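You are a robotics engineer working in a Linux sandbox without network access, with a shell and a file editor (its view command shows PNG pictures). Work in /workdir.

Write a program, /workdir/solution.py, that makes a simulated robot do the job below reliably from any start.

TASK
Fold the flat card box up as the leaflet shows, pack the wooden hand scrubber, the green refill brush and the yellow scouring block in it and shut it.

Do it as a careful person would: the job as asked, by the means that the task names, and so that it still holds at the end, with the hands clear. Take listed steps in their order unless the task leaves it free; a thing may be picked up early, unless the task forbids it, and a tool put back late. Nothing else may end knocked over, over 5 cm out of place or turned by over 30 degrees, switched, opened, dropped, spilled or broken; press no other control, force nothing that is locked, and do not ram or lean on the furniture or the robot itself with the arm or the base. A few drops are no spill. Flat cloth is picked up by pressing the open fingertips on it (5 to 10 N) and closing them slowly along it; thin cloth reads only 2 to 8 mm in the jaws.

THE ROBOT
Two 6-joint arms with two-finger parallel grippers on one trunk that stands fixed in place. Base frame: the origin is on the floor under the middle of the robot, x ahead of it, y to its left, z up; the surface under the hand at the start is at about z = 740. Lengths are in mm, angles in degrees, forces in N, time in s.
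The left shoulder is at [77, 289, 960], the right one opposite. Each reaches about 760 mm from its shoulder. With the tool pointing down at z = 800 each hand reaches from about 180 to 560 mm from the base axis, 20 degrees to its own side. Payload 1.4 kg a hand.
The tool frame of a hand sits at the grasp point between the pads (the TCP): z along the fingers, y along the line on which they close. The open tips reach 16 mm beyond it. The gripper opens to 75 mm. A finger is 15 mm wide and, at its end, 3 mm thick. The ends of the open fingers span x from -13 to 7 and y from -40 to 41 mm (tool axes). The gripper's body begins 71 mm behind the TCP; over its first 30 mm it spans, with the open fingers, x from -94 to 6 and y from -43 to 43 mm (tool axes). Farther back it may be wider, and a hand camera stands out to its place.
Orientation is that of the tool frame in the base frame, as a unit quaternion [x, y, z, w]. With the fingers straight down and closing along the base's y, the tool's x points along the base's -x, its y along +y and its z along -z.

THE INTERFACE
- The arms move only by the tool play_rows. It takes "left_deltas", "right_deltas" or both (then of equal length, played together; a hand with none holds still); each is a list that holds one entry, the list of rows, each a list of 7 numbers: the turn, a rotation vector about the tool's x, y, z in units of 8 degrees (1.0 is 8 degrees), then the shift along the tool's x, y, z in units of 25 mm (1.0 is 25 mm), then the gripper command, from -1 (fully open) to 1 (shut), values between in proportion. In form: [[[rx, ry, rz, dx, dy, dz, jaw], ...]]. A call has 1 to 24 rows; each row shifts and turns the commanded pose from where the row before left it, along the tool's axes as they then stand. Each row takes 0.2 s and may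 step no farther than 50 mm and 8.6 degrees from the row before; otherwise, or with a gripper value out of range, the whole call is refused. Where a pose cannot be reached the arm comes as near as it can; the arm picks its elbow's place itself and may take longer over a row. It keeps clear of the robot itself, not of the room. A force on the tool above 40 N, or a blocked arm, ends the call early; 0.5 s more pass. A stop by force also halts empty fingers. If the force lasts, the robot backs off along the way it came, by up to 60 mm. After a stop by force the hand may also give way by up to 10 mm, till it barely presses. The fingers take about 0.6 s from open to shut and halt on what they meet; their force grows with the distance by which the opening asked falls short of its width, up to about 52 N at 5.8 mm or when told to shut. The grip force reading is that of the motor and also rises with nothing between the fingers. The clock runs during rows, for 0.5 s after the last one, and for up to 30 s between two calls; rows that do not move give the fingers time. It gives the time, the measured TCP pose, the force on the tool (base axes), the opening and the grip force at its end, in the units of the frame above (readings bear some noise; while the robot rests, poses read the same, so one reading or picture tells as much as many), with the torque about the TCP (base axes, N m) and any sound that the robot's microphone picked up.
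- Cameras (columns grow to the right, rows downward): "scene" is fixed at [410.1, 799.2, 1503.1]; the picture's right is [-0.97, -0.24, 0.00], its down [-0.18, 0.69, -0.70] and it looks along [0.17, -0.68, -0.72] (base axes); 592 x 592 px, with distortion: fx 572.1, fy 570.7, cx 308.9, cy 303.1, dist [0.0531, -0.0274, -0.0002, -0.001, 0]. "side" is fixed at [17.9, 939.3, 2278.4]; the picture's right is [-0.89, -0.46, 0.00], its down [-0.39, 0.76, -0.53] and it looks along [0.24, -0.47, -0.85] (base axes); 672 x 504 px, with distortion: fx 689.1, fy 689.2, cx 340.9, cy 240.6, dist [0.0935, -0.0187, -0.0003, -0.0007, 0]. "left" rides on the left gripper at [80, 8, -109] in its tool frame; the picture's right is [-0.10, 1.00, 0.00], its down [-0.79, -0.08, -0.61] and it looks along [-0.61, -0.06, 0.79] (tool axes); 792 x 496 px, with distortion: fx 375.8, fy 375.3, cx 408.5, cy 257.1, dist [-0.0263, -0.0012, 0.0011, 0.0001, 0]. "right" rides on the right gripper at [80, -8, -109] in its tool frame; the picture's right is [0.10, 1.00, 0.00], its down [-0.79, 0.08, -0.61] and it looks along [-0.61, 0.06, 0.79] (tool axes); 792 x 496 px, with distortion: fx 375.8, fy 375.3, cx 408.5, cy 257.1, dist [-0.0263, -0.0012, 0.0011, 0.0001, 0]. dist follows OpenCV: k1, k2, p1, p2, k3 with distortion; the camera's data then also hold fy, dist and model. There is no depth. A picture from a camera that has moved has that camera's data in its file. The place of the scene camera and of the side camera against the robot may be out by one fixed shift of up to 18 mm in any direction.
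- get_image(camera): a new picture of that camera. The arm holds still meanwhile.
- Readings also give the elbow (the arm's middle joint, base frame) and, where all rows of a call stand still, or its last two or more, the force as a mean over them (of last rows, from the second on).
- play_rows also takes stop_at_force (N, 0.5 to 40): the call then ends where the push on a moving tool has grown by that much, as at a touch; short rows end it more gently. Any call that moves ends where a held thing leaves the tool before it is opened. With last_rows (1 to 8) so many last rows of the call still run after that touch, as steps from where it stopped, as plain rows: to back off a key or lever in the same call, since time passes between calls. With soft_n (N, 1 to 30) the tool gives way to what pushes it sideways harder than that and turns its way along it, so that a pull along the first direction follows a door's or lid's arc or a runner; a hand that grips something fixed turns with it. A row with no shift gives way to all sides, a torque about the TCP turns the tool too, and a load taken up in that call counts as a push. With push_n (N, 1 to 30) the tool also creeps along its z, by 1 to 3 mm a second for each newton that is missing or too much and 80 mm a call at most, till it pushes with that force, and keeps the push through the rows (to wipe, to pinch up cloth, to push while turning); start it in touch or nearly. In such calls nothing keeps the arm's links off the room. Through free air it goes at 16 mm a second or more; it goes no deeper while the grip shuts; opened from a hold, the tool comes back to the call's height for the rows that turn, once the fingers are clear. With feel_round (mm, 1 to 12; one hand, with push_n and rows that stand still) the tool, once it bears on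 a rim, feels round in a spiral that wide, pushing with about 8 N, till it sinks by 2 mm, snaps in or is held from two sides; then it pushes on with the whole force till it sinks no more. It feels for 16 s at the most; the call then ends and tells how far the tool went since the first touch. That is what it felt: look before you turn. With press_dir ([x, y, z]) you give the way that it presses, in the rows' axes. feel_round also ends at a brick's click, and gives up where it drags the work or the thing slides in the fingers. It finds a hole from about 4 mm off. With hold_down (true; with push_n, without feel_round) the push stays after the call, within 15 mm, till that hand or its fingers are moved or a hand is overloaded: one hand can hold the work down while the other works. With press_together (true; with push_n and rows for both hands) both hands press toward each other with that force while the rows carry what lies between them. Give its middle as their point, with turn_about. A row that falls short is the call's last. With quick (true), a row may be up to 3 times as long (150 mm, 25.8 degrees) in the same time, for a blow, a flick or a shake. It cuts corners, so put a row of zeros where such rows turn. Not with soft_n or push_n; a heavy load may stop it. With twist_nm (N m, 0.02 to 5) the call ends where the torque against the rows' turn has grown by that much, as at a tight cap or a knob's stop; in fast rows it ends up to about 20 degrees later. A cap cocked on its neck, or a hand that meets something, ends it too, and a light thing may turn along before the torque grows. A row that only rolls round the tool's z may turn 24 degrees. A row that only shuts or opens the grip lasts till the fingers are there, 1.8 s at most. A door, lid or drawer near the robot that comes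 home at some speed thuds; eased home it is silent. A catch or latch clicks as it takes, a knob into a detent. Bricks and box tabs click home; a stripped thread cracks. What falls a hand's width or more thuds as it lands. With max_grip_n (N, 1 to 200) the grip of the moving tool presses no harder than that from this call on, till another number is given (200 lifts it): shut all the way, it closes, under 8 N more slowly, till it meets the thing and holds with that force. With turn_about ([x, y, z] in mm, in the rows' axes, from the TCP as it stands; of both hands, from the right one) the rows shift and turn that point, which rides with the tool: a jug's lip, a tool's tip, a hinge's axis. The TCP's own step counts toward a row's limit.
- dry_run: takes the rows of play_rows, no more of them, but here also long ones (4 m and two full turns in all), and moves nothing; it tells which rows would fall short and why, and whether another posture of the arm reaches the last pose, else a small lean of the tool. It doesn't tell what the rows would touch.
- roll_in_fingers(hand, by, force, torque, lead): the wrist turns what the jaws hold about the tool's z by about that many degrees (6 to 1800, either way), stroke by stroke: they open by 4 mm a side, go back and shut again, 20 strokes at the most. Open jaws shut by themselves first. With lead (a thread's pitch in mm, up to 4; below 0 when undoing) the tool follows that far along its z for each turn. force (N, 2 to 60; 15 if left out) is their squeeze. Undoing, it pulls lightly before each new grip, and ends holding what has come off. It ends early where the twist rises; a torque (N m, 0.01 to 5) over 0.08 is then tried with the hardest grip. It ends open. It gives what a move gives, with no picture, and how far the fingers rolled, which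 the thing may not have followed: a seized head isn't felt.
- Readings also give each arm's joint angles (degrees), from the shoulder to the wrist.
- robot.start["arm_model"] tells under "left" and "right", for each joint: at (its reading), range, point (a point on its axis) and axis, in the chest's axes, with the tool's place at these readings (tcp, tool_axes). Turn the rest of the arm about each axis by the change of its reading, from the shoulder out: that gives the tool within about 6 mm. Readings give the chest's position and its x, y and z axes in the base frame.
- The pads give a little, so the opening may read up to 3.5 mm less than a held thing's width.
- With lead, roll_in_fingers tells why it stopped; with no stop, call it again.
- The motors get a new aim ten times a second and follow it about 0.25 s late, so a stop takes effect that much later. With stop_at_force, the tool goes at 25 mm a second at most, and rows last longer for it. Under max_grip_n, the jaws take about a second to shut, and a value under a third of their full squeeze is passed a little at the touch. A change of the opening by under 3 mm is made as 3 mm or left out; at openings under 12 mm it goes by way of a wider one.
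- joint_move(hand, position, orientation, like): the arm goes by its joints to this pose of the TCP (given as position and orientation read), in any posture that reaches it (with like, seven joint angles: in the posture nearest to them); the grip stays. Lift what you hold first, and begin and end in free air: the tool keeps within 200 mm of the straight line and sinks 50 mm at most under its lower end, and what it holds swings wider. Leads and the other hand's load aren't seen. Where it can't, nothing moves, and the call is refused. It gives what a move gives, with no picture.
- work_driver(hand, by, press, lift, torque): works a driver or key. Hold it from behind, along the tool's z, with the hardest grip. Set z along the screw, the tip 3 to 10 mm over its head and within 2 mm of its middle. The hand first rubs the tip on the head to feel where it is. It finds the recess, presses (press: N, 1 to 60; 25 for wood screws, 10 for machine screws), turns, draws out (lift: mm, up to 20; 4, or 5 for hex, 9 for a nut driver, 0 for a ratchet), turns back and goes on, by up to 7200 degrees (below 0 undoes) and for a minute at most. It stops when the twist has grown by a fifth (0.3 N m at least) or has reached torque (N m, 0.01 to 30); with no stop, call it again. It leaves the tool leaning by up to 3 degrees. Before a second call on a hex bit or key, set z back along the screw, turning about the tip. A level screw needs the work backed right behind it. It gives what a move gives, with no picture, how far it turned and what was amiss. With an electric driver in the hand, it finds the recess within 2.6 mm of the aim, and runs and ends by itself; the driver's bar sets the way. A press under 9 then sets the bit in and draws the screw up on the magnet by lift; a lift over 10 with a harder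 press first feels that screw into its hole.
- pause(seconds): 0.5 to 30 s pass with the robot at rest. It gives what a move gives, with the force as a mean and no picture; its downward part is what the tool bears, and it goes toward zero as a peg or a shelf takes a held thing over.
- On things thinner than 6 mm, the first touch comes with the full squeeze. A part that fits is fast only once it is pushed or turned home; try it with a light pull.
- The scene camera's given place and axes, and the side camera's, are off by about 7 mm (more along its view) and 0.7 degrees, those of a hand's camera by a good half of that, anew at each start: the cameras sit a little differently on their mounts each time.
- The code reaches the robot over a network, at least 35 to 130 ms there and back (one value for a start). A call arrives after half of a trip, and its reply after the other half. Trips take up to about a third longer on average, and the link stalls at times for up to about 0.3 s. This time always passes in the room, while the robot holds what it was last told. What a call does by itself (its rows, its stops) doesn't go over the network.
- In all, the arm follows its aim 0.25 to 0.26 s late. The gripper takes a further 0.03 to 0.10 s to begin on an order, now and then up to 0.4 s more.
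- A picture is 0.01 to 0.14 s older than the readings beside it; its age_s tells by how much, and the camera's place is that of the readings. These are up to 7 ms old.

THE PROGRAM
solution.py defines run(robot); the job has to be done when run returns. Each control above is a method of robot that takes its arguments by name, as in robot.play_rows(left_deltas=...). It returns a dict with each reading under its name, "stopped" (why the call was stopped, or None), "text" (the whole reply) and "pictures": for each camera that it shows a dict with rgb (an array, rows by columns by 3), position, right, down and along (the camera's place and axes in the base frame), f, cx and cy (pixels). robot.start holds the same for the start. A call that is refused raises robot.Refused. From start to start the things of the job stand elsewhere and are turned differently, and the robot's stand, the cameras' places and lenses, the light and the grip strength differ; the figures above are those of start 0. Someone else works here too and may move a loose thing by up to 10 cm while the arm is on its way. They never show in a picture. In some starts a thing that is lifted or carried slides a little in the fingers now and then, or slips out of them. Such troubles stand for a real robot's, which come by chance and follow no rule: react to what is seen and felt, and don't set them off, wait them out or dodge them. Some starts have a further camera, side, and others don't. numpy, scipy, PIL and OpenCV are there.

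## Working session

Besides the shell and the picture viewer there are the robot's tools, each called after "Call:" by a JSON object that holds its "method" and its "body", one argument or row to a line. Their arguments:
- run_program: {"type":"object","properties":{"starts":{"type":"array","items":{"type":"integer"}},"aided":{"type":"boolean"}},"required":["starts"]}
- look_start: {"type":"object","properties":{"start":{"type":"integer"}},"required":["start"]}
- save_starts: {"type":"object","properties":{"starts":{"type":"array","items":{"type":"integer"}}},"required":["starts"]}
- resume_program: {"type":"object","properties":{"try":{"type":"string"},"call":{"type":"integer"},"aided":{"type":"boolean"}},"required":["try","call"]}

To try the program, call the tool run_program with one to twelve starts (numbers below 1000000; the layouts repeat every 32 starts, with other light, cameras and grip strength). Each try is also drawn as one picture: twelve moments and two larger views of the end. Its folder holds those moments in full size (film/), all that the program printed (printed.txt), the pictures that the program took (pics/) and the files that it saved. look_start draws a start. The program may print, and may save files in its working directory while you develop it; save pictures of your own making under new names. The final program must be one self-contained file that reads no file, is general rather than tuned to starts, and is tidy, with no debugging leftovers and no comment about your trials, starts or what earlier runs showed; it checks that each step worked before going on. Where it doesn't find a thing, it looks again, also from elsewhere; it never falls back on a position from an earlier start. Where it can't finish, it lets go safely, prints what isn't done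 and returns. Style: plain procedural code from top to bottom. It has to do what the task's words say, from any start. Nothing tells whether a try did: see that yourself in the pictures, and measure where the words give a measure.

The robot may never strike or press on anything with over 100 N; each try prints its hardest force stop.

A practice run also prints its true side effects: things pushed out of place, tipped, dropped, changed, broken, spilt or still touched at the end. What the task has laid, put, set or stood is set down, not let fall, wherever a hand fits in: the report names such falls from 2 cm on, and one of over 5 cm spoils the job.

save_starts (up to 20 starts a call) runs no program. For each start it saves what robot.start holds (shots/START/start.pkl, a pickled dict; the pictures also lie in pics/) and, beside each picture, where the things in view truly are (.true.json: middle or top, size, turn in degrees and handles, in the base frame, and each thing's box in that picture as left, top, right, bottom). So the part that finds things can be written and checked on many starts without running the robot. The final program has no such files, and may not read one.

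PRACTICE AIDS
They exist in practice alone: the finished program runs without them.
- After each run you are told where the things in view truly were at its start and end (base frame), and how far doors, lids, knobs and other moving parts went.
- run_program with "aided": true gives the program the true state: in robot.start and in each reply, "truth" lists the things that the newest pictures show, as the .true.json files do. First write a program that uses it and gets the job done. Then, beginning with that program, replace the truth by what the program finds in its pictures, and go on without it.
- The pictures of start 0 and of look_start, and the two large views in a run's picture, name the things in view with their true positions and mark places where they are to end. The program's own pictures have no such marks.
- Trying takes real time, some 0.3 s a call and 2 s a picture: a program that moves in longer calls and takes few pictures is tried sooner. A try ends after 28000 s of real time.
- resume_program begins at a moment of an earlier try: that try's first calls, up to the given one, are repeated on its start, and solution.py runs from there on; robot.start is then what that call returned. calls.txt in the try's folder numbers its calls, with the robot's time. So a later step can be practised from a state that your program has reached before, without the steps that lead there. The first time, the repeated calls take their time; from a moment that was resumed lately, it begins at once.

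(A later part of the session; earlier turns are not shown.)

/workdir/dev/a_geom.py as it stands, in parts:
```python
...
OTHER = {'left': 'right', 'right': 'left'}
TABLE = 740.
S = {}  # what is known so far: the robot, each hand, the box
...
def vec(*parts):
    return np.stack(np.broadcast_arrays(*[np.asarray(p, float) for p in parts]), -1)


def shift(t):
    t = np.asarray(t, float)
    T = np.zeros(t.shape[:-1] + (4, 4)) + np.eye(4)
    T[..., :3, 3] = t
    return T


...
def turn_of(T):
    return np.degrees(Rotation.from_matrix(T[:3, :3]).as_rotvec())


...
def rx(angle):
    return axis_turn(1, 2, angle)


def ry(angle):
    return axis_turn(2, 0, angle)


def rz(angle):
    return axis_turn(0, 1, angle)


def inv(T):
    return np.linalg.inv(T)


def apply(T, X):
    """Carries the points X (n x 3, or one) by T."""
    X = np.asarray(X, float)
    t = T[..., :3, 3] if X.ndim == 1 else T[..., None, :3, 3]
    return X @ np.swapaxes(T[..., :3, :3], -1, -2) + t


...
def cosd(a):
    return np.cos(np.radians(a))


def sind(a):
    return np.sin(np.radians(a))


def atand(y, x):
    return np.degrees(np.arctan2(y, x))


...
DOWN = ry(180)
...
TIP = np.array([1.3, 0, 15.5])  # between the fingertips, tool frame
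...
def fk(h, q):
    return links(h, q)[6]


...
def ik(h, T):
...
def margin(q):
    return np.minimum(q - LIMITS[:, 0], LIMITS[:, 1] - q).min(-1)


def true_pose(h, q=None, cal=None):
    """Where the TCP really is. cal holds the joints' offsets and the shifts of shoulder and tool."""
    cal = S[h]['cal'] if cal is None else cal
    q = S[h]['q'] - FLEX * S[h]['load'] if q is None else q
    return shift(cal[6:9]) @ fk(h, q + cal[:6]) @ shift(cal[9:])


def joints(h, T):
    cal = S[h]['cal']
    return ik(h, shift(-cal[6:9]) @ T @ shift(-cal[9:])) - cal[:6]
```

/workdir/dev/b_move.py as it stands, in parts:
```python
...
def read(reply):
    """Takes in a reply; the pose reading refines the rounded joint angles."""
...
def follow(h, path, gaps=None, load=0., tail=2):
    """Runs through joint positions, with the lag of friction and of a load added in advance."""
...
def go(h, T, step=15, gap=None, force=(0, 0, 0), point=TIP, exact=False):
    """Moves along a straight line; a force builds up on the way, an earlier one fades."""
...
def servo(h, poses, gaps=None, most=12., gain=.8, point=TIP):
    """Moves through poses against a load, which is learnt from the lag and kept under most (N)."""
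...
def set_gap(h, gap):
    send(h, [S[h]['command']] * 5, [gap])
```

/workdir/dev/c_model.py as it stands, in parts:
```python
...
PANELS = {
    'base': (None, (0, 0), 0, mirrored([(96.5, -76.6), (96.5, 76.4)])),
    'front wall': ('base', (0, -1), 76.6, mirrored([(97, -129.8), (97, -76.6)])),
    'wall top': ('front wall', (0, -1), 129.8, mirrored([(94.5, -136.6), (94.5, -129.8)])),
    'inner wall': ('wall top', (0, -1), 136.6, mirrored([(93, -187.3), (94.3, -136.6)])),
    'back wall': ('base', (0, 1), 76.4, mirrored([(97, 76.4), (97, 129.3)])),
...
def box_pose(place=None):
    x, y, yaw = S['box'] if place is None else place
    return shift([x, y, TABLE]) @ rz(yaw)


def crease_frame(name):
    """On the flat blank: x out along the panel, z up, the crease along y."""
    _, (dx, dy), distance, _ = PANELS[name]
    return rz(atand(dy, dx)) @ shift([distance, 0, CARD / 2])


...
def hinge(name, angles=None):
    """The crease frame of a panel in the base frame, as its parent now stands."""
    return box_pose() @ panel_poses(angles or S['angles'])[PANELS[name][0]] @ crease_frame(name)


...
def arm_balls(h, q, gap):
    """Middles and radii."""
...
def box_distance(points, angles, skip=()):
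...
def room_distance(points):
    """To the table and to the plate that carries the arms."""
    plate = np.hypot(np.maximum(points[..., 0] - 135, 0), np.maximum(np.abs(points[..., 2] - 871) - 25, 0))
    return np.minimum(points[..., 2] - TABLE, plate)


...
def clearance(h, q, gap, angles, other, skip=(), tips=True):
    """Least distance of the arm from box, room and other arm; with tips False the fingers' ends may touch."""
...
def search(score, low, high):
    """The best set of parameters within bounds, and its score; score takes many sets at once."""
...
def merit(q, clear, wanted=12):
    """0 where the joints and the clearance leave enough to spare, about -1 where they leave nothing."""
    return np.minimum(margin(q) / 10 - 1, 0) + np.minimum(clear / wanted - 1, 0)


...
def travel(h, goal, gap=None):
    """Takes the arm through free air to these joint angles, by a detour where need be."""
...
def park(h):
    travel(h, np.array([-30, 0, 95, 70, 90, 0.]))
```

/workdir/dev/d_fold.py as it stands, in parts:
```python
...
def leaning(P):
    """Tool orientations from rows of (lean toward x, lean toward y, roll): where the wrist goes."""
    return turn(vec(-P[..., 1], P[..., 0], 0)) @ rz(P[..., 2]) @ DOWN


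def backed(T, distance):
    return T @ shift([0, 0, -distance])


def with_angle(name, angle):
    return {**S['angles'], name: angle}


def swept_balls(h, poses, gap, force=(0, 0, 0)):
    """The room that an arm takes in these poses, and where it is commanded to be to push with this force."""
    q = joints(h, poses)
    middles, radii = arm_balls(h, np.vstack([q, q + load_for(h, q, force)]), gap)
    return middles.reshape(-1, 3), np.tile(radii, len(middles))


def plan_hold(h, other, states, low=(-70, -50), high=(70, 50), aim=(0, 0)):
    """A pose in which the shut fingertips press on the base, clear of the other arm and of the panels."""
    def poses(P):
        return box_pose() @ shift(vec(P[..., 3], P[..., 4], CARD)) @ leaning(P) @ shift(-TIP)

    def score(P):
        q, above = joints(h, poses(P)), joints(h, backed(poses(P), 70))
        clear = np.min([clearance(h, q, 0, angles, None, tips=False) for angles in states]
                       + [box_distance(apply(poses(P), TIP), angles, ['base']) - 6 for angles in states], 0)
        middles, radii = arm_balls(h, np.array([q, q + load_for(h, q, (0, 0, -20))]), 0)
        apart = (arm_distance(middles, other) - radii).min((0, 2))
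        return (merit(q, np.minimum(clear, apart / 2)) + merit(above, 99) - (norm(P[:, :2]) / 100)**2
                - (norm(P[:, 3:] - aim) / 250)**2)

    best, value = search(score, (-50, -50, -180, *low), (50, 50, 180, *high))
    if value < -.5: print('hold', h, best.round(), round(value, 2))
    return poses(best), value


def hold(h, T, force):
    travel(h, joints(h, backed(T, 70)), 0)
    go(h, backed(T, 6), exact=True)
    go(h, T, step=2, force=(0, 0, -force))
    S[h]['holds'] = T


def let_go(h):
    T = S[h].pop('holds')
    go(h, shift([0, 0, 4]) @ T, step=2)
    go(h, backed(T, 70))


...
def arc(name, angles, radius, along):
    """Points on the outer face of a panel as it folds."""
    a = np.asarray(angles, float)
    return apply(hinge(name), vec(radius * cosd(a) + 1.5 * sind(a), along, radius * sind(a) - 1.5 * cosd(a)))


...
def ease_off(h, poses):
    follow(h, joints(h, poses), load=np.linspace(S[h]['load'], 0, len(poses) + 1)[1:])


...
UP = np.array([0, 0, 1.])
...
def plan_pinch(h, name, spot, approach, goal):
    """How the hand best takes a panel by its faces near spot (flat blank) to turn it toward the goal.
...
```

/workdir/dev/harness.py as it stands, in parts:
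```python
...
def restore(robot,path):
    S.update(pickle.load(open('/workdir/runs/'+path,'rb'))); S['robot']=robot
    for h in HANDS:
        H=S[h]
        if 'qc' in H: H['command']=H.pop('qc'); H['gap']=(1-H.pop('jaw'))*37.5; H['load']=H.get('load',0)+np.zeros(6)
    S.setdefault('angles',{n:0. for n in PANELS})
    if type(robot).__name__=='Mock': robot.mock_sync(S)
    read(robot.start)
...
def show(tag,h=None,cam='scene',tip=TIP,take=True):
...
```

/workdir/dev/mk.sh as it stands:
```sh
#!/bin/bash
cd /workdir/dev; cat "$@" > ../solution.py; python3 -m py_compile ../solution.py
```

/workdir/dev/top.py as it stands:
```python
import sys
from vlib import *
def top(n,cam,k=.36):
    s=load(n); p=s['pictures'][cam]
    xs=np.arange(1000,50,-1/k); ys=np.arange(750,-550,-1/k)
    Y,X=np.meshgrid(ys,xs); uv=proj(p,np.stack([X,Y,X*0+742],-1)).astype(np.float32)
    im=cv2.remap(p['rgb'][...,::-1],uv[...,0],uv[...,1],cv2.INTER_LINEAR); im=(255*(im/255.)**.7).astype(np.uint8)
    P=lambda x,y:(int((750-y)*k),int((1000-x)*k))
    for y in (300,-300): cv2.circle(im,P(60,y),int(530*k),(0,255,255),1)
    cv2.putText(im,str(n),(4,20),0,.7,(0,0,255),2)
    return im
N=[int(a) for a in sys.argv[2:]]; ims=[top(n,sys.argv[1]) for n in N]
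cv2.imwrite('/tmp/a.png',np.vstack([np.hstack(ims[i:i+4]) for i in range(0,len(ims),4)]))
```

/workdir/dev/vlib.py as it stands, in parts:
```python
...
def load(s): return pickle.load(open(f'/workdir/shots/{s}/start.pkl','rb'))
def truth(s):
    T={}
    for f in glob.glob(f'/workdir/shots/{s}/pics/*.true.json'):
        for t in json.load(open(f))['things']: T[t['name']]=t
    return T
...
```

View /workdir/start0/pics/000_scene.png

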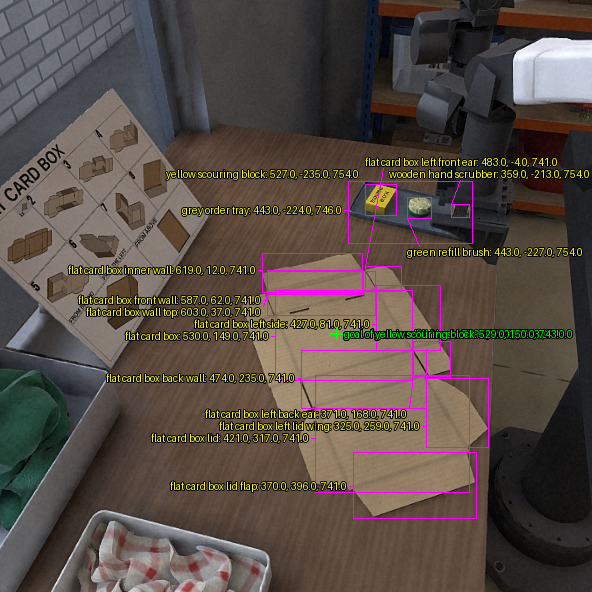

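```bash
cd /workdir/dev; cat body0.py; grep -l -i "body" ../runs/*/printed.txt; tail -12 ../runs/019_start12/printed.txt | cut -c1-400; for r in 015 016 017 018; do echo $r; grep -E "^(over|done)" ../runs/${r}_start12/printed.txt | cut -c1-150 | head -8; done
```

```text
import sys
from vlib import *
from arm import *
def boxv(lo,hi): return np.array([[x,y,z] for x in (lo[0],hi[0]) for y in (lo[1],hi[1]) for z in (lo[2],hi[2])],float)
def parts(gap=75):
    g=gap/2; P=[]
    for s in (1,-1):
        P.append(np.array([(7,g,15.5),(-4,g,15.5),(7,g+2.4,15.5),(-4,g+2.4,15.5),(8.6,g+7,-13),(-26,g+7,-13),(8.6,g,-13),(-26,g,-13)])*[1,s,1])
        P.append(np.array([(8.6,g+7,-13),(-26,g+7,-13),(8.6,g,-13),(-26,g,-13),(10,g,-70),(10,g+28,-70),(-70,g,-70),(-70,g+28,-70)])*[1,s,1])
    P.append(boxv((-94,-43,-101),(6,43,-71))); P.append(boxv((-74,-30,-200),(-14,30,-101))); P.append(boxv((68,-12,-121),(92,12,-97)))
    return P
ims=[]
for a in sys.argv[1:]:
    n,cam,h=a.split(','); s=load(int(n)); p=s['pictures'][cam]; k=3
    im=cv2.resize((255*(p['rgb'][...,::-1]/255.)**.6).astype(np.uint8),None,fx=k,fy=k,interpolation=cv2.INTER_CUBIC)
    q=np.array(s[h+'_joint angles'])[JIDX]; t,R,_,J=fk(h,q)
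    for V in parts():
        uv=(proj(p,V@R.T+t)+.5)*k; cv2.polylines(im,[cv2.convexHull(uv.astype(np.int32))],True,(0,255,255),1)
    for u in (proj(p,J)+.5)*k: cv2.circle(im,tuple(u.astype(int)),3,(0,0,255),-1)
    c=(proj(p,t+R@[-20,0,-120])*k).astype(int); im=cv2.copyMakeBorder(im,400,400,400,400,0)
    w=int(200*k*p['f']/np.linalg.norm(t+R@[-20,0,-120]-p['position']))
    ims.append(cv2.resize(im[c[1]+400-w:c[1]+400+w,c[0]+400-w:c[0]+400+w],(500,500),interpolation=cv2.INTER_AREA))
cv2.imwrite('/tmp/a.png',np.vstack([np.hstack(ims[i:i+3]) for i in range(0,len(ims),3)]))
../runs/019_start12/printed.txt
  File "solution.py", line 651, in pinch_fold
    travel(h, joints(h, backed(pose_at(start), 45)), 36)
    ~~~~~~^^^^^^^^^^^^^^^^^^^^^^^^^^^^^^^^^^^^^^^^^^^^^^
  File "solution.py", line 469, in travel
    follow(h, vec(*[np.interp(at, along, joint) for joint in route.T]), None if gap is None else [gap])
    ~~~~~~^^^^^^^^^^^^^^^^^^^^^^^^^^^^^^^^^^^^^^^^^^^^^^^^^^^^^^^^^^^^^^^^^^^^^^^^^^^^^^^^^^^^^^^^^^^^^
  File "solution.py", line 244, in follow
    send(h, commands + commands[-1:] * tail, gaps)
    ~~~~^^^^^^^^^^^^^^^^^^^^^^^^^^^^^^^^^^^^^^^^^^
  File "solution.py", line 226, in send
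    raise Setback(f'the {h} arm was held up')
<run_path>.Setback: the right arm was held up
015
over box [370, 119, 741] -96.0 t0 LS=12 tip [-71.3  -1.3  34.8] F [-0.4 -0.8  0.6]
done box [370, 119, 741] -96.0 t0 LS=12 tip [-118.4   -1.2   80.5] F [ 0.8 -1.1 -2. ]
over box [371, 120, 741] -96.0 t0 LS=12 RS=10 tip [72.8  0.1 35.9] F [-4.   3.1 -1.1]
done box [371, 120, 741] -96.0 t0 LS=12 RS=10 tip [118.6  -0.   74.1] F [-0.8 -0.5 -2.5]
016
over box [370, 118, 741] -96.0 t0 LS=128 tip [-70.1  -1.   37.4] F [ 1.  -4.3  2.6]
done box [370, 118, 741] -96.0 t0 LS=73 tip [-122.2   -1.8   82.9] F [ 0.6  0.5 -3. ]
over box [370, 119, 741] -96.0 t0 LS=73 tip [73.7  2.5 34. ] F [ 0.1  0.7 -1.9]
done box [370, 119, 741] -96.0 t0 LS=73 tip [127.8   6.   38.7] F [-0.5 -1.5 -1.6]
over box [369, 140, 741] -96.0 t0 LS=58 LF=-2 MOVED tip [-52.7 -61.5  46.8] F [-0.6 -3.4  1.6]
done box [369, 141, 741] -96.0 t0 LS=58 LF=-2 tip [-97.7 -98.8  99.7] F [ 0.2  0.3 -1.9]
over box [370, 142, 741] -96.0 t0 LS=73 LF=-1 LB=1 tip [-89.6  57.5  49.9] F [ 0.6  2.1 -1.5]
done box [370, 142, 741] -96.0 t0 LS=73 LB=1 tip [-85.   91.7  94.5] F [ 0.1 -0.3 -2.5]
017
018
over box [370, 119, 741] -96.0 t0 LS=148 LF=-31 LB=-31 tip [-58.6  -3.2  27.2] F [-4.9 -2.4 10.1]
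done box [370, 119, 741] -96.0 t0 LS=87 LF=-13 LB=-13 tip [-111.1   -3.1   82.1] F [ 1.3 -1.7 -1.8]
over box [372, 121, 741] -96.0 t0 LS=87 RS=143 LF=-13 RF=-18 LB=-13 RB=-18 tip [59.6 -1.  26.5] F [4.8 1.  8. ]
done box [373, 121, 741] -96.0 t0 LS=87 RS=86 LF=-13 RF=-9 LB=-13 RB=-9 MOVED tip [111.7   1.6  78. ] F [ 0.1  0.  -2.3]
over box [371, 120, 741] -95.0 t0 LS=87 RS=86 LF=-1 RF=-9 LB=-13 RB=-9 IW=1 tip [-67.5 -54.4  38.9] F [ 0.1 -4.1  0.2]
done box [371, 120, 741] -95.0 t0 LS=87 RS=86 LF=-1 RF=-9 LB=-13 RB=-9 IW=1 tip [-72.6 -98.1  91.2] F [ 0.1 -1.3 -2.1]
over box [371, 118, 741] -95.0 t0 LS=138 RS=86 LF=-10 RF=-9 LB=-10 RB=-9 MOVED tip [-64.1  42.3  36.8] F [-3.6 -0.2 -1.5]
done box [371, 118, 741] -95.0 t0 LS=91 RS=86 LF=-34 RF=-9 LB=-34 RB=-9 IW=1 tip [-58.2  41.1  68.5] F [-0.1  0.3 -2.3]
```

View /workdir/start0/pics/000_side.png

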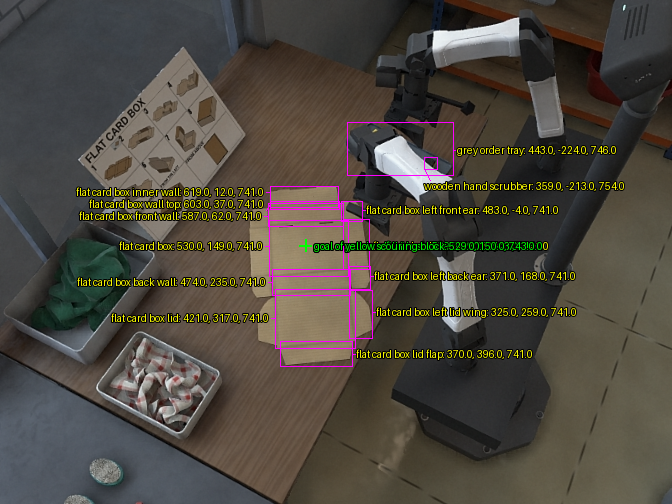

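```bash
cd /workdir/dev; cat > e11.py <<'E'
def run(robot):
    restore(robot, '009_start12/ck_cal.pkl')
    import re
    h='right'; out=[]
    rng=np.random.default_rng(1); S[h]['cal']=np.zeros(12)
    T0=fk(h,S[h]['command']); shown=0
    for k in range(400):
        if len(out)>=45: break
        y=rng.uniform(-250,150); z=rng.uniform(760,900)
        R=leaning(np.array([rng.uniform(-60,10),rng.uniform(-40,40),rng.uniform(-180,180)]))
        xs=np.linspace(420,156,23); T=shift(vec(xs,y,z))@R
        q=ik(h,T); ok=margin(q)>3
        mid,rad=arm_balls(h,q,0); bad=(room_distance(mid)-rad).min(1)<-8
        if not bad.any() or bad[:3].any(): continue
        n=bad.argmax()
        if not ok[:n+1].all() or np.abs(np.diff(q[:n+1],axis=0)).max()>30: continue
        T=T[:n+1]; P=np.concatenate([T0[None],T])
        rows=[np.r_[turn_of(s)/8,s[:3,3]/25,1].tolist() for s in inv(P[:-1])@P[1:]]
        try: r=robot.dry_run(right_deltas=[rows])
        except robot.Refused as e: print('ref',e); continue
        if shown<2: print(r['text'][:900]); shown+=1
        out.append((q[:n+1],r['text']))
    pickle.dump(out,open('probe.pkl','wb'))
E
./mk.sh a_geom.py b_move.py c_model.py d_fold.py harness.py e11.py
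```

```text
(no output)
```

Call:
{"method": "resume_program", "body": {
  "try": "009_start12",
  "call": 28,
  "aided": true
}}

```text
start 12: the program ran to its end; ended at 66 s after 45 calls; force stops 0; side effects: none; picture: runs/020_start12/film.png
truly, at the start (base frame, mm): flat card box middle [370.0, 119.0, 741.0], turned -96.0 degrees; wooden hand scrubber middle [410.0, -338.0, 754.0], turned 14.0 degrees; flat card box inside top [372.0, 119.0, 743.0], turned -96.0 degrees; green refill brush middle [397.0, -254.0, 754.0], turned -170.0 degrees; yellow scouring block middle [379.0, -171.0, 754.0], turned 7.0 degrees; flat card box right front ear middle [255.0, 7.0, 741.0], turned to -0.0 degrees (shut 90.0, open 0.0); flat card box front wall middle [267.0, 130.0, 741.0], turned to -0.0 degrees (shut 90.0, open 0.0); flat card box right side middle [357.0, -3.0, 741.0], turned to 0.0 degrees (shut 90.0, open 0.0); flat card box wall top middle [237.0, 133.0, 741.0], turned to -0.0 degrees (shut 90.0, open 0.0); flat card box inner wall middle [208.0, 136.0, 741.0], turned to -0.0 degrees (shut 90.0, open 0.0); flat card box right back ear middle [459.0, -14.0, 741.0], turned to 0.0 degrees (shut 90.0, open 0.0); grey order tray middle [395.0, -254.0, 746.0], turned 10.0 degrees; flat card box left front ear middle [281.0, 252.0, 741.0], turned to -0.0 degrees (shut 90.0, open 0.0); flat card box back wall middle [473.0, 108.0, 741.0], turned to -0.0 degrees (shut 90.0, open 0.0); flat card box left side middle [383.0, 242.0, 741.0], turned to 0.0 degrees (shut 90.0, open 0.0); flat card box left back ear middle [485.0, 231.0, 741.0], turned to 0.0 degrees (shut 90.0, open 0.0)
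truly, at the end (base frame, mm): flat card box middle [370.0, 119.0, 741.0], turned -96.0 degrees; wooden hand scrubber middle [410.0, -338.0, 754.0], turned 14.0 degrees; flat card box inside top [372.0, 119.0, 743.0], turned -96.0 degrees; green refill brush middle [397.0, -254.0, 754.0], turned -170.0 degrees; yellow scouring block middle [379.0, -171.0, 754.0], turned 7.0 degrees; grey order tray middle [395.0, -254.0, 746.0], turned 10.0 degrees; flat card box left front ear middle [281.0, 252.0, 741.0], turned to -0.0 degrees (shut 90.0, open 0.0); flat card box left side middle [383.0, 242.0, 741.0], turned to 0.0 degrees (shut 90.0, open 0.0); flat card box left back ear middle [485.0, 231.0, 741.0], turned to 0.0 degrees (shut 90.0, open 0.0); tea towel middle [591.0, 582.0, 760.0], its own corners [[704.0, 507.0, 769.0], [704.0, 656.0, 745.0], [490.0, 656.0, 745.0], [482.0, 511.0, 764.0]], 25% lying open; white towel tub middle [593.0, 580.0, 765.0], turned -90.0 degrees; flat card box front wall middle [267.0, 130.0, 741.0], turned to -0.0 degrees (shut 90.0, open 0.0); flat card box wall top middle [237.0, 133.0, 741.0], turned to -0.0 degrees (shut 90.0, open 0.0); flat card box inner wall middle [208.0, 136.0, 741.0], turned to -0.0 degrees (shut 90.0, open 0.0)
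truly, parts that move: flat card box right front ear turns from 90 (shut) to 0 (open) degrees: -0 at the start, -0 to -0 on the way, -0 at the end; flat card box front wall turns from 90 (shut) to 0 (open) degrees: -0 at the start, -0 to -0 on the way, -0 at the end; flat card box right side turns from 90 (shut) to 0 (open) degrees: 0 at the start, 0 to 0 on the way, 0 at the end; flat card box wall top turns from 90 (shut) to 0 (open) degrees: -0 at the start, -0 to -0 on the way, -0 at the end; flat card box inner wall turns from 90 (shut) to 0 (open) degrees: -0 at the start, -0 to -0 on the way, -0 at the end; flat card box right back ear turns from 90 (shut) to 0 (open) degrees: 0 at the start, 0 to 0 on the way, 0 at the end; flat card box left front ear turns from 90 (shut) to 0 (open) degrees: -0 at the start, -0 to -0 on the way, -0 at the end; flat card box back wall turns from 90 (shut) to 0 (open) degrees: -0 at the start, -0 to -0 on the way, -0 at the end
every row is in reach
right hand would fall short: row 17, 18, 19, 20, 21 (row 17: the arm would meet the robot's body; short by 6.0 mm and 0.0 degrees; no clear posture reaches the last pose from here)
```

```bash
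cd /workdir/dev; cat > an6.py <<'E'
import re,pickle
exec(open('a_geom.py').read()+open('c_model.py').read())
np.set_printoptions(suppress=True,precision=0,linewidth=200)
h='right'; S[h]={'cal':np.zeros(12)}
for q,t in pickle.load(open('../runs/020_start12/probe.pkl','rb')):
    m=re.search(r'row (\d+): ([^;]*); short by ([\d.]+)',t)
    if m:
        i=int(m[1])-1; mid,rad=arm_balls(h,q[i],0); mid=mid+[float(m[3]),0,0]
    else: mid,rad=arm_balls(h,q[-1],0)
    d=room_distance(mid)-rad; d[mid[:,2]<780]=99; k=d.argmin()
    print('HIT ' if m else 'free',(m[1],len(q),m[2][-12:]) if m else '', 'ball',k,len(rad),mid[k],rad[k],'d %.0f'%d[k])
E
python3 an6.py
```

```text
free  ball 58 69 [134. -62. 887.] 18.0 d -18
HIT  ('17', 21, "robot's body") ball 44 69 [165. -33. 928.] 18.0 d 26
HIT  ('15', 18, "robot's body") ball 24 69 [224. -92. 783.] 9.61111111111111 d 33
free  ball 32 69 [ 140. -174.  897.] 13.764705882352942 d -8
HIT  ('14', 18, "robot's body") ball 4 69 [273.  14. 782.] 1.9824561403508776 d 40
HIT  ('17', 20, "robot's body") ball 50 69 [194. -81. 853.] 18.0 d 41
HIT  ('14', 15, "robot's body") ball 53 69 [176. -49. 885.] 31.0 d 10
HIT  ('11', 13, "robot's body") ball 58 69 [ 176. -163.  864.] 18.0 d 23
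HIT  ('19', 22, "robot's body") ball 44 69 [180. -28. 901.] 18.0 d 28
HIT  ('12', 15, "robot's body") ball 53 69 [175.  20. 923.] 31.0 d 17
HIT  ('18', 22, "robot's body") ball 58 69 [127.  88. 912.] 18.0 d -2
HIT  ('14', 18, "robot's body") ball 44 69 [197.  29. 888.] 18.0 d 44
HIT  ('10', 15, "robot's body") ball 23 69 [298.  -6. 785.] 6.34375 d 38
HIT  ('11', 14, "robot's body") ball 58 69 [ 183. -189.  851.] 18.0 d 30
HIT  ('19', 21, "robot's body") ball 58 69 [ 172. -118.  864.] 18.0 d 19
HIT  ('11', 20, "robot's body") ball 58 69 [ 183. -124.  832.] 18.0 d 32
HIT  ('10', 15, "robot's body") ball 32 69 [311. -85. 781.] 13.764705882352942 d 27
HIT  ('20', 23, "robot's body") ball 58 69 [  86. -107.  917.] 18.0 d 3
HIT  ('19', 22, "robot's body") ball 58 69 [106. -89. 938.] 18.0 d 24
HIT  ('19', 23, "robot's body") ball 48 69 [ 184. -183.  917.] 18.0 d 36
free  ball 59 69 [154. 230. 902.] 37.0 d -17
HIT  ('16', 19, "robot's body") ball 44 69 [173.  -5. 913.] 18.0 d 24
HIT  ('13', 16, "robot's body") ball 58 69 [181. -62. 853.] 18.0 d 28
free  ball 58 69 [ 138. -143.  870.] 18.0 d -15
HIT  ('15', 20, "robot's body") ball 13 69 [249. -55. 785.] 4.0 d 41
HIT  ('12', 15, "robot's body") ball 58 69 [182.  29. 859.] 18.0 d 29
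free  ball 58 69 [ 141. -113.  899.] 18.0 d -11
HIT  ('17', 20, "robot's body") ball 58 69 [ 134. -165.  921.] 18.0 d 7
HIT  ('17', 21, "robot's body") ball 50 69 [ 182. -221.  908.] 18.0 d 30
free  ball 58 69 [142. 117. 889.] 18.0 d -11
HIT  ('12', 15, "robot's body") ball 53 69 [195.  26. 907.] 31.0 d 30
HIT  ('17', 21, "robot's body") ball 58 69 [ 195. -212.  893.] 18.0 d 42
free  ball 58 69 [134. -95. 890.] 18.0 d -18
HIT  ('18', 22, "robot's body") ball 58 69 [ 158. -171.  928.] 18.0 d 21
HIT  ('18', 23, "robot's body") ball 48 69 [ 188. -179.  906.] 18.0 d 36
HIT  ('12', 14, "robot's body") ball 53 69 [ 192. -140.  889.] 31.0 d 26
HIT  ('1', 17, 'he shoulder)') ball 0 69 [619. -76. 869.] 1.9824561403508776 d 127
HIT  ('13', 17, "robot's body") ball 44 69 [191. 167. 886.] 18.0 d 38
free  ball 58 69 [140. -81. 898.] 18.0 d -12
HIT  ('10', 18, "robot's body") ball 60 69 [ 170. -147.  970.] 44.0 d 38
free  ball 53 69 [144.  77. 909.] 31.0 d -15
HIT  ('12', 13, "robot's body") ball 53 69 [ 165. -126.  900.] 31.0 d -0
HIT  ('20', 23, "robot's body") ball 58 69 [  90. -219.  920.] 18.0 d 6
HIT  ('11', 15, "robot's body") ball 58 69 [182.  13. 836.] 18.0 d 30
HIT  ('13', 15, "robot's body") ball 53 69 [187. -10. 898.] 31.0 d 21
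```

```bash
cd /workdir/dev; python3 - <<'E'
import pickle,re
for q,t in pickle.load(open('../runs/020_start12/probe.pkl','rb'))[:26]:
    if not re.search(r'row (\d+): ([^;]*); short by ([\d.]+)',t): print(len(q),t[:200])
from vlib import *
p=load(0)['pictures']['side']; R=np.array([p['right'],p['down'],p['along']])
for uv in ((391,386),(392,398),(500,420),(565,118)):
    d=np.array([(uv[0]-p['cx'])/p['f'],(uv[1]-p['cy'])/p['f'],1])@R
    print(uv,[ (np.array(p['position'])+d*(z-p['position'][2])/d[2]).round() for z in (850,896)])
E
```

```text
17 every row is in reach
19 every row is in reach
13 every row is in reach
13 every row is in reach
(391, 386) [array([158., 429., 850.]), array([154., 445., 896.])]
(392, 398) [array([145., 452., 850.]), array([141., 468., 896.])]
(500, 420) [array([-77., 392., 850.]), array([-74., 409., 896.])]
(565, 118) [array([  57., -484.,  850.]), array([  56., -438.,  896.])]
```

```bash
cd /workdir/dev; cat > an6.py <<'E'
import re,pickle
exec(open('a_geom.py').read()+open('c_model.py').read())
np.set_printoptions(suppress=True,precision=0,linewidth=200)
h='right'; S[h]={'cal':np.zeros(12)}; D=[]
for q,t in pickle.load(open('../runs/020_start12/probe.pkl','rb')):
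    m=re.search(r'row (\d+): ([^;]*); short by ([\d.]+)',t)
    if m and 'body' not in m[2]: continue
    if m:
        i=int(m[1])-1; mid,rad=arm_balls(h,q[i],0); mid=mid+[float(m[3]),0,0]
    else: mid,rad=arm_balls(h,q[-1],0)
    D.append((bool(m),mid[:61],rad[:61]))
def dist(x,mid,rad): return np.hypot(np.maximum(mid[:,0]-x[0],0),np.maximum(np.maximum(mid[:,2]-x[2],x[1]-mid[:,2]),0))-rad
def res(x): return [ (dist(x,m,r).min()-x[3]) if hit else min(dist(x,m,r).min()-x[3],0) for hit,m,r in D]
best=min((least_squares(res,[160,z,z+30,5],loss='soft_l1',f_scale=5) for z in (800,820,840,860)),key=lambda r:r.cost)
print(best.x,best.cost); print(best.fun); print([int(dist(best.x,m,r).argmin()) for _,m,r in D])
E
python3 an6.py
```

```text
[201. 779. 895. -18.] 401.11687687817107
[  0.   8.  -4.   0.   0.   0. -13.   0.   5.  -8.   0.   0.   0.  -1.   0.   0.  -5.   5.   5.   2. -12.   0.   0.   0.   4.   0.   0.   0.   0.   0.   0.   0.   0.   7.   4. -13.   0.   0.   0.
 -13. -13.   9.   0. -13.]
[50, 36, 52, 33, 44, 47, 52, 58, 32, 52, 48, 44, 58, 53, 58, 58, 60, 41, 41, 42, 59, 50, 58, 58, 44, 58, 48, 50, 58, 58, 53, 50, 58, 40, 45, 53, 44, 58, 58, 51, 52, 28, 58, 52]
```

```bash
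cd /workdir/dev; cat >> an6.py <<'E'
for x in ([170,815,895],[175,810,895],[180,805,900]):
    print(x,np.sort([dist(x,m,r).min() for hit,m,r in D if hit])[::-1], np.sort([dist(x,m,r).min() for hit,m,r in D if not hit]))
E
python3 an6.py | tail -3
```

```text
[170, 815, 895] [ 17.  10.   9.   7.   7.   6.   5.   3.   3.   2.   2.  -0.  -0.  -1.  -2.  -2.  -2.  -3.  -4.  -5.  -5.  -5.  -6.  -6.  -6.  -6.  -7.  -7.  -9. -10. -12. -14. -16. -25. -26.] [-30. -30. -18. -18. -18. -18. -15. -14. -14.]
[175, 810, 895] [ 12.   5.   4.   2.   2.   2.   2.   1.  -1.  -1.  -2.  -3.  -4.  -5.  -7.  -7.  -7.  -7.  -8.  -8. -10. -10. -10. -10. -11. -11. -12. -12. -14. -14. -17. -18. -19. -26. -30.] [-30. -30. -18. -18. -18. -18. -15. -14. -14.]
[180, 805, 900] [  7.   0.  -1.  -3.  -3.  -4.  -5.  -5.  -6.  -7.  -8. -10. -10. -12. -12. -12. -13. -14. -14. -14. -15. -15. -15. -16. -16. -17. -17. -17. -18. -18. -19. -20. -24. -31. -31.] [-35. -31. -18. -18. -18. -18. -18. -18. -14.]
```

```bash
cd /workdir/dev; sed -i 's/plate = np.hypot(np.maximum(points\[..., 0\] - 135, 0), np.maximum(np.abs(points\[..., 2\] - 871) - 25, 0))/plate = np.hypot(np.maximum(points[..., 0] - 178, 0), np.maximum(np.abs(points[..., 2] - 853) - 45, 0))/' c_model.py
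python3 - <<'E'
from vlib import *
for n in range(32):
    T=truth(n); b=T['flat card box']; t=T.get('grey order tray')
    print(n,[int(v) for v in b['centre'][:2]],int(b['yaw']),'|',t and ([int(v) for v in t['centre'][:2]],int(t['yaw'])),end='    ' if n%2==0 else '\n')
E
python3 top.py scene 0 1 2 3 4 5 6 7 8 9 10 11
```

```text
0 [530, 149] 33 | ([443, -224], -97)    1 [381, 70] -10 | ([388, -247], 98)
2 [436, 205] -76 | ([551, -167], 176)    3 [431, 230] -43 | ([439, -106], -106)
4 [416, 210] -59 | None    5 [459, 168] -70 | None
6 [534, 69] 44 | ([494, -295], 76)    7 [336, 131] -86 | ([411, -244], -44)
8 [412, 329] -138 | None    9 [371, 196] -87 | ([401, -102], 100)
10 [428, 147] -76 | None    11 [502, 122] 19 | None
12 [370, 119] -96 | ([395, -254], 10)    13 [330, 224] -112 | ([350, -119], 98)
14 [431, 197] 25 | ([510, -147], -72)    15 [376, 213] -147 | None
16 [374, 175] -29 | ([524, -146], 17)    17 [447, 260] -84 | ([534, 3], 96)
18 [332, 125] 16 | ([299, -191], 80)    19 [402, 225] -24 | ([365, -168], -167)
20 [424, 79] 26 | ([387, -238], -105)    21 [329, 163] 25 | ([269, -204], 9)
22 [384, 117] -15 | None    23 [474, 178] -13 | ([540, -190], 116)
24 [391, 246] -77 | None    25 [540, 195] 43 | None
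26 [476, 72] 17 | ([341, -247], 147)    27 [346, 199] -9 | ([398, -190], 175)
28 [404, 239] -119 | ([442, -136], 133)    29 [437, 203] -13 | None
30 [536, 151] 21 | ([536, -153], 109)    31 [425, 184] -54 | None
```

View /tmp/a.png

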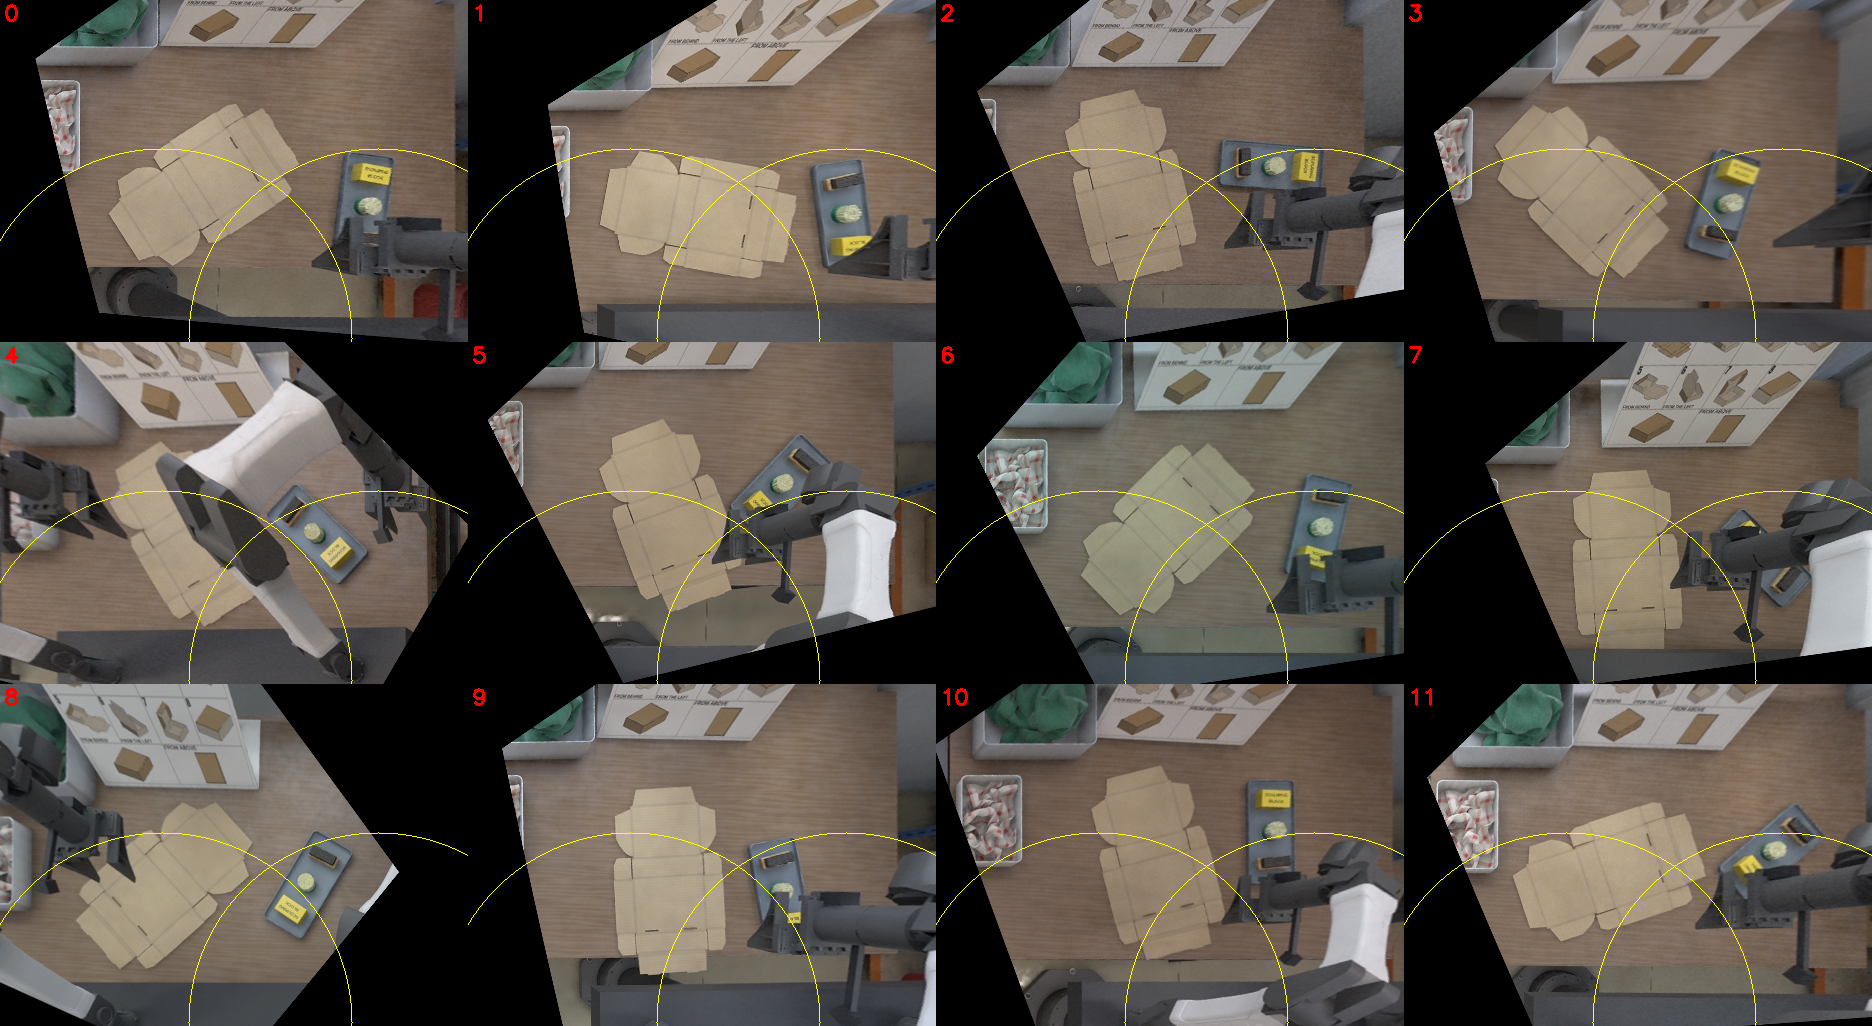

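```bash
cd /workdir/dev; cat > e12.py <<'E'

def ear_push(h, name, goal=153, low=9, r=47):
    side = PANELS[name][0]; out = crease_frame(side)[:3, 0]; out = box_pose()[:3, :3] @ out
    t = PANELS[name][1][1]; s = np.sign(PANELS[name][3][0][0])
    along = apply(inv(crease_frame(name)), [s * (96.5 + low), 100 * t, 1.5])[1]
    heading = rz(atand(out[1], out[0]))
    A = np.arange(-25, goal + 1, 6.)
    def poses(P, a):
        pts = arc(name, a, r, along); pts[..., 2] = np.maximum(pts[..., 2], TABLE + 9)
        n = apply(hinge(name), vec(sind(a), 0, -cosd(a))) - hinge(name)[:3, 3]
        k = np.clip((a - 50) / 90, 0, 1)
        lean = P[..., 0] * (1 - k) + P[..., 3] * k
        return shift(pts + 4 * n) @ heading @ rx(-P[..., 1]) @ ry(lean) @ rz(P[..., 2]) @ DOWN @ shift(-TIP)
    def score(P):
        total = -((P[:, 0] - 25) / 50)**2 - ((P[:, 3] + 5) / 50)**2 - (P[:, 1] / 60)**2
        for a in (-15., 30., 90., goal):
            q = joints(h, poses(P, np.full(len(P), a)))
            total += merit(q, clearance(h, q, 0, with_angle(name, max(a, 0)), None, tips=False, skip=[name] if a > 60 else []), 4) / 2
        return total
    best, v = search(score, (10, -30, -180, -20), (40, 30, 180, 30)); print('==', name, best.round(), round(v, 2))
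    path = poses(np.tile(best, (len(A), 1)), A)
    T, _ = plan_hold(OTHER[h], swept_balls(h, path[::5], 0), [S['angles'], with_angle(name, goal)], (-60, -40), (60, 40))
    hold(OTHER[h], T, 20)
    travel(h, joints(h, shift(60 * UP) @ path[0]), 0); go(h, path[0], exact=True)
    for i in range(1, len(path), 6):
        servo(h, path[i:i + 6], most=6); show('ear %d' % A[min(i + 5, len(A) - 1)], h, h, take=False)
    ease_off(h, path[::-1][:14]); go(h, shift(70 * UP) @ true_pose(h)); show('done', h, h)
    park(h); let_go(OTHER[h]); park(OTHER[h])

def run(robot):
    restore(robot, '019_start12/ck_sides.pkl')
    ear_push('right', 'right back ear')
    h, name = 'left', 'left side'
    v, h, pose_at, _ = plan_pinch(h, name, (-135, 0), (1, 0), 100)
    T, _ = plan_hold('right', swept_balls(h, pose_at([45, 80, 120]), 60), [S['angles'], with_angle(name, 120)], (-60, -40), (60, 40))
    hold('right', T, 20)
    travel(h, joints(h, backed(pose_at(78), 45)), 60); go(h, pose_at(78))
    for a in (60, 92, 45, 92, 120):
        go(h, pose_at(S['angles'][name])); set_gap(h, 0)
        follow(h, joints(h, pose_at(np.linspace(S['angles'][name], a, 6))))
        servo(h, pose_at([a]), most=8); show('at %d' % a, h, h, take=False)
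        set_gap(h, 75); go(h, pose_at(75)); show('rest', h, h)
    go(h, backed(pose_at(75), 45)); park(h); let_go('right'); park('right')
    ear_push('left', 'left front ear')
E
./mk.sh a_geom.py b_move.py c_model.py d_fold.py harness.py e12.py; python3 mock.py 12 | grep -v "^ear\|^at\|^rest"
```

```text
== right back ear [28.  2. 38. -6.] -0.0
done box [370, 119, 741] -96.0 t0  tip [57.3 93.7 90.5] F [ 0.3 -0.5 -0.2]
== left front ear [ 29.   2. -24.  -7.] -0.01
done box [370, 119, 741] -96.0 t0  tip [-56.8 -93.7  89.5] F [ 0.1  0.2 -0.4]
calls 99 rows 827
```

Call:
{"method": "resume_program", "body": {
  "try": "019_start12",
  "call": 127,
  "aided": true
}}

```text
start 12: the program crashed; ended at 253 s after 25 calls; force stops 0; side effects: order box is still touched; order box right back ear is still touched; picture: runs/021_start12/film.png
truly, at the start (base frame, mm): flat card box middle [370.0, 119.0, 741.0], turned -96.0 degrees; wooden hand scrubber middle [410.0, -338.0, 754.0], turned 14.0 degrees; flat card box inside top [372.0, 119.0, 743.0], turned -96.0 degrees; green refill brush middle [397.0, -254.0, 754.0], turned -170.0 degrees; yellow scouring block middle [379.0, -171.0, 754.0], turned 7.0 degrees; flat card box right front ear middle [255.0, 7.0, 741.0], turned to -0.0 degrees (shut 90.0, open 0.0); flat card box front wall middle [267.0, 130.0, 741.0], turned to -0.0 degrees (shut 90.0, open 0.0); flat card box right side middle [357.0, -3.0, 741.0], turned to 0.0 degrees (shut 90.0, open 0.0); flat card box wall top middle [237.0, 133.0, 741.0], turned to -0.0 degrees (shut 90.0, open 0.0); flat card box inner wall middle [208.0, 136.0, 741.0], turned to -0.0 degrees (shut 90.0, open 0.0); flat card box right back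 ear middle [459.0, -14.0, 741.0], turned to 0.0 degrees (shut 90.0, open 0.0); grey order tray middle [395.0, -254.0, 746.0], turned 10.0 degrees; flat card box left front ear middle [281.0, 252.0, 741.0], turned to -0.0 degrees (shut 90.0, open 0.0); flat card box back wall middle [473.0, 108.0, 741.0], turned to -0.0 degrees (shut 90.0, open 0.0); flat card box left side middle [383.0, 242.0, 741.0], turned to 0.0 degrees (shut 90.0, open 0.0); flat card box left back ear middle [485.0, 231.0, 741.0], turned to 0.0 degrees (shut 90.0, open 0.0)
truly, at the end (base frame, mm): flat card box middle [372.0, 120.0, 741.0], turned -95.0 degrees; wooden hand scrubber middle [410.0, -338.0, 754.0], turned 14.0 degrees; flat card box inside top [373.0, 119.0, 743.0], turned -95.0 degrees; green refill brush middle [397.0, -254.0, 754.0], turned -170.0 degrees; yellow scouring block middle [379.0, -171.0, 754.0], turned 7.0 degrees; flat card box right back ear middle [417.0, 30.0, 773.0], turned to 134.7 degrees (shut 90.0, open 0.0); flat card box right side middle [362.0, 15.0, 767.0], turned to 71.7 degrees (shut 90.0, open 0.0); flat card box front wall middle [269.0, 129.0, 742.0], turned to 0.0 degrees (shut 90.0, open 0.0); flat card box wall top middle [239.0, 131.0, 742.0], turned to -0.0 degrees (shut 90.0, open 0.0); flat card box back wall middle [475.0, 110.0, 741.0], turned to 0.0 degrees (shut 90.0, open 0.0); flat card box left side middle [381.0, 221.0, 768.0], turned to 77.5 degrees (shut 90.0, open 0.0); flat card box right front ear middle [260.0, 24.0, 767.0], turned to -0.3 degrees (shut 90.0, open 0.0); flat card box left front ear middle [279.0, 231.0, 767.0], turned to -1.2 degrees (shut 90.0, open 0.0); flat card box inner wall middle [210.0, 134.0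, 741.0], turned to -0.0 degrees (shut 90.0, open 0.0); flat card box right lid wing middle [565.0, -10.0, 742.0], turned to 0.0 degrees (shut 90.0, open 0.0); flat card box lid middle [572.0, 102.0, 741.0], turned to -0.0 degrees (shut 90.0, open 0.0)
truly, parts that move: flat card box right front ear turns from 90 (shut) to 0 (open) degrees: -0 at the start, -0.3 to -0 on the way, -0.3 at the end; flat card box front wall turns from 90 (shut) to 0 (open) degrees: -0 at the start, -0 to -0 on the way, 0 at the end; flat card box right side turns from 90 (shut) to 0 (open) degrees: 0 at the start, 0 to 134.3 on the way, 71.7 at the end; flat card box wall top turns from 90 (shut) to 0 (open) degrees: -0 at the start, -0 to -0 on the way, -0 at the end; flat card box inner wall turns from 90 (shut) to 0 (open) degrees: -0 at the start, -0 to -0 on the way, -0 at the end; flat card box right back ear turns from 90 (shut) to 0 (open) degrees: 0 at the start, -0.3 to 134.7 on the way, 134.7 at the end; flat card box left front ear turns from 90 (shut) to 0 (open) degrees: -0 at the start, -2.2 to -0 on the way, -1.2 at the end; flat card box back wall turns from 90 (shut) to 0 (open) degrees: -0 at the start, -0 to -0 on the way, 0 at the end
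== right back ear [28.  2. 38. -6.] -0.0
ear 11 box [372, 120, 741] -95.0 t0 LS=78 RS=76 LF=-1 RB=6 tip [ 95.9 121.7  11. ] F [-1.6  4.5 -1.4]
ear 47 box [372, 120, 741] -95.0 t0 LS=78 RS=76 LF=-1 RB=43 tip [ 68.5 112.9  19.6] F [ 1.1  0.  -1.7]
ear 83 box [372, 120, 741] -95.0 t0 LS=78 RS=80 LF=-1 RB=88 tip [52.4 87.7 25. ] F [-0.3 -0.   3.2]
ear 119 box [372, 120, 741] -95.0 t0 LS=78 RS=79 LF=-1 RB=121 tip [54.  57.8 21.3] F [-0.9  3.1  1.5]
STOP None ['right hand out of reach, approached as far as the arm can: row 4 (row 4: the arm would meet the other arm; short by 5.0 mm and 0.0 degrees)']
Traceback (most recent call last):
  File "solution.py", line 726, in run
    ear_push('right', 'right back ear')
    ~~~~~~~~^^^^^^^^^^^^^^^^^^^^^^^^^^^
  File "solution.py", line 720, in ear_push
    servo(h, path[i:i + 6], most=6); show('ear %d' % A[min(i + 5, len(A) - 1)], h, h, take=False)
    ~~~~~^^^^^^^^^^^^^^^^^^^^^^^^^^
  File "solution.py", line 277, in servo
    follow(h, path, gaps, S[h]['load'], tail=1)
    ~~~~~~^^^^^^^^^^^^^^^^^^^^^^^^^^^^^^^^^^^^^
  File "solution.py", line 244, in follow
    send(h, commands + commands[-1:] * tail, gaps)
    ~~~~^^^^^^^^^^^^^^^^^^^^^^^^^^^^^^^^^^^^^^^^^^
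  File "solution.py", line 226, in send
    raise Setback(f'the {h} arm was held up')
<run_path>.Setback: the right arm was held up
```

```bash
cd /workdir/dev
python3 - <<'E'
s=open('d_fold.py').read()
s=s.replace("box_distance(apply(poses(P), TIP), angles, ['base']) - 6","box_distance(apply(poses(P), TIP), angles, [n for n in PANELS if lies_flat(n, angles)]) - 6")
s=s.replace("def plan_hold(","def lies_flat(name, angles):\n    return name == 'base' or abs(angles[name]) < 5 and lies_flat(PANELS[name][0], angles)\n\n\ndef plan_hold(")
s=s.replace("return (merit(q, np.minimum(clear, apart / 2)) +","return (merit(q, np.minimum(clear, apart / 2)) + merit(q, apart, 60) / 2 +")
open('d_fold.py','w').write(s)
s=open('e12.py').read()
s=s.replace("swept_balls(h, path[::5], 0), [S['angles'], with_angle(name, goal)], (-60, -40), (60, 40))","swept_balls(h, path[::5], 0, 0), [S['angles'], with_angle(name, goal)], (-60, -120), (60, 160))").replace(", 0, 0), [",", 0), [")
open('e12.py','w').write(s)
E
./mk.sh a_geom.py b_move.py c_model.py d_fold.py harness.py e12.py; python3 mock.py 12 | grep -v "^ear\|^at\|^rest"
```

```text
== right back ear [28.  2. 38. -6.] -0.0
done box [370, 119, 741] -96.0 t0  tip [57.3 93.7 90.5] F [ 0.3 -0.5 -0.2]
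== left front ear [ 29.   2. -24.  -7.] -0.01
done box [370, 119, 741] -96.0 t0  tip [-56.8 -93.7  89.5] F [ 0.1  0.2 -0.4]
calls 96 rows 780
```

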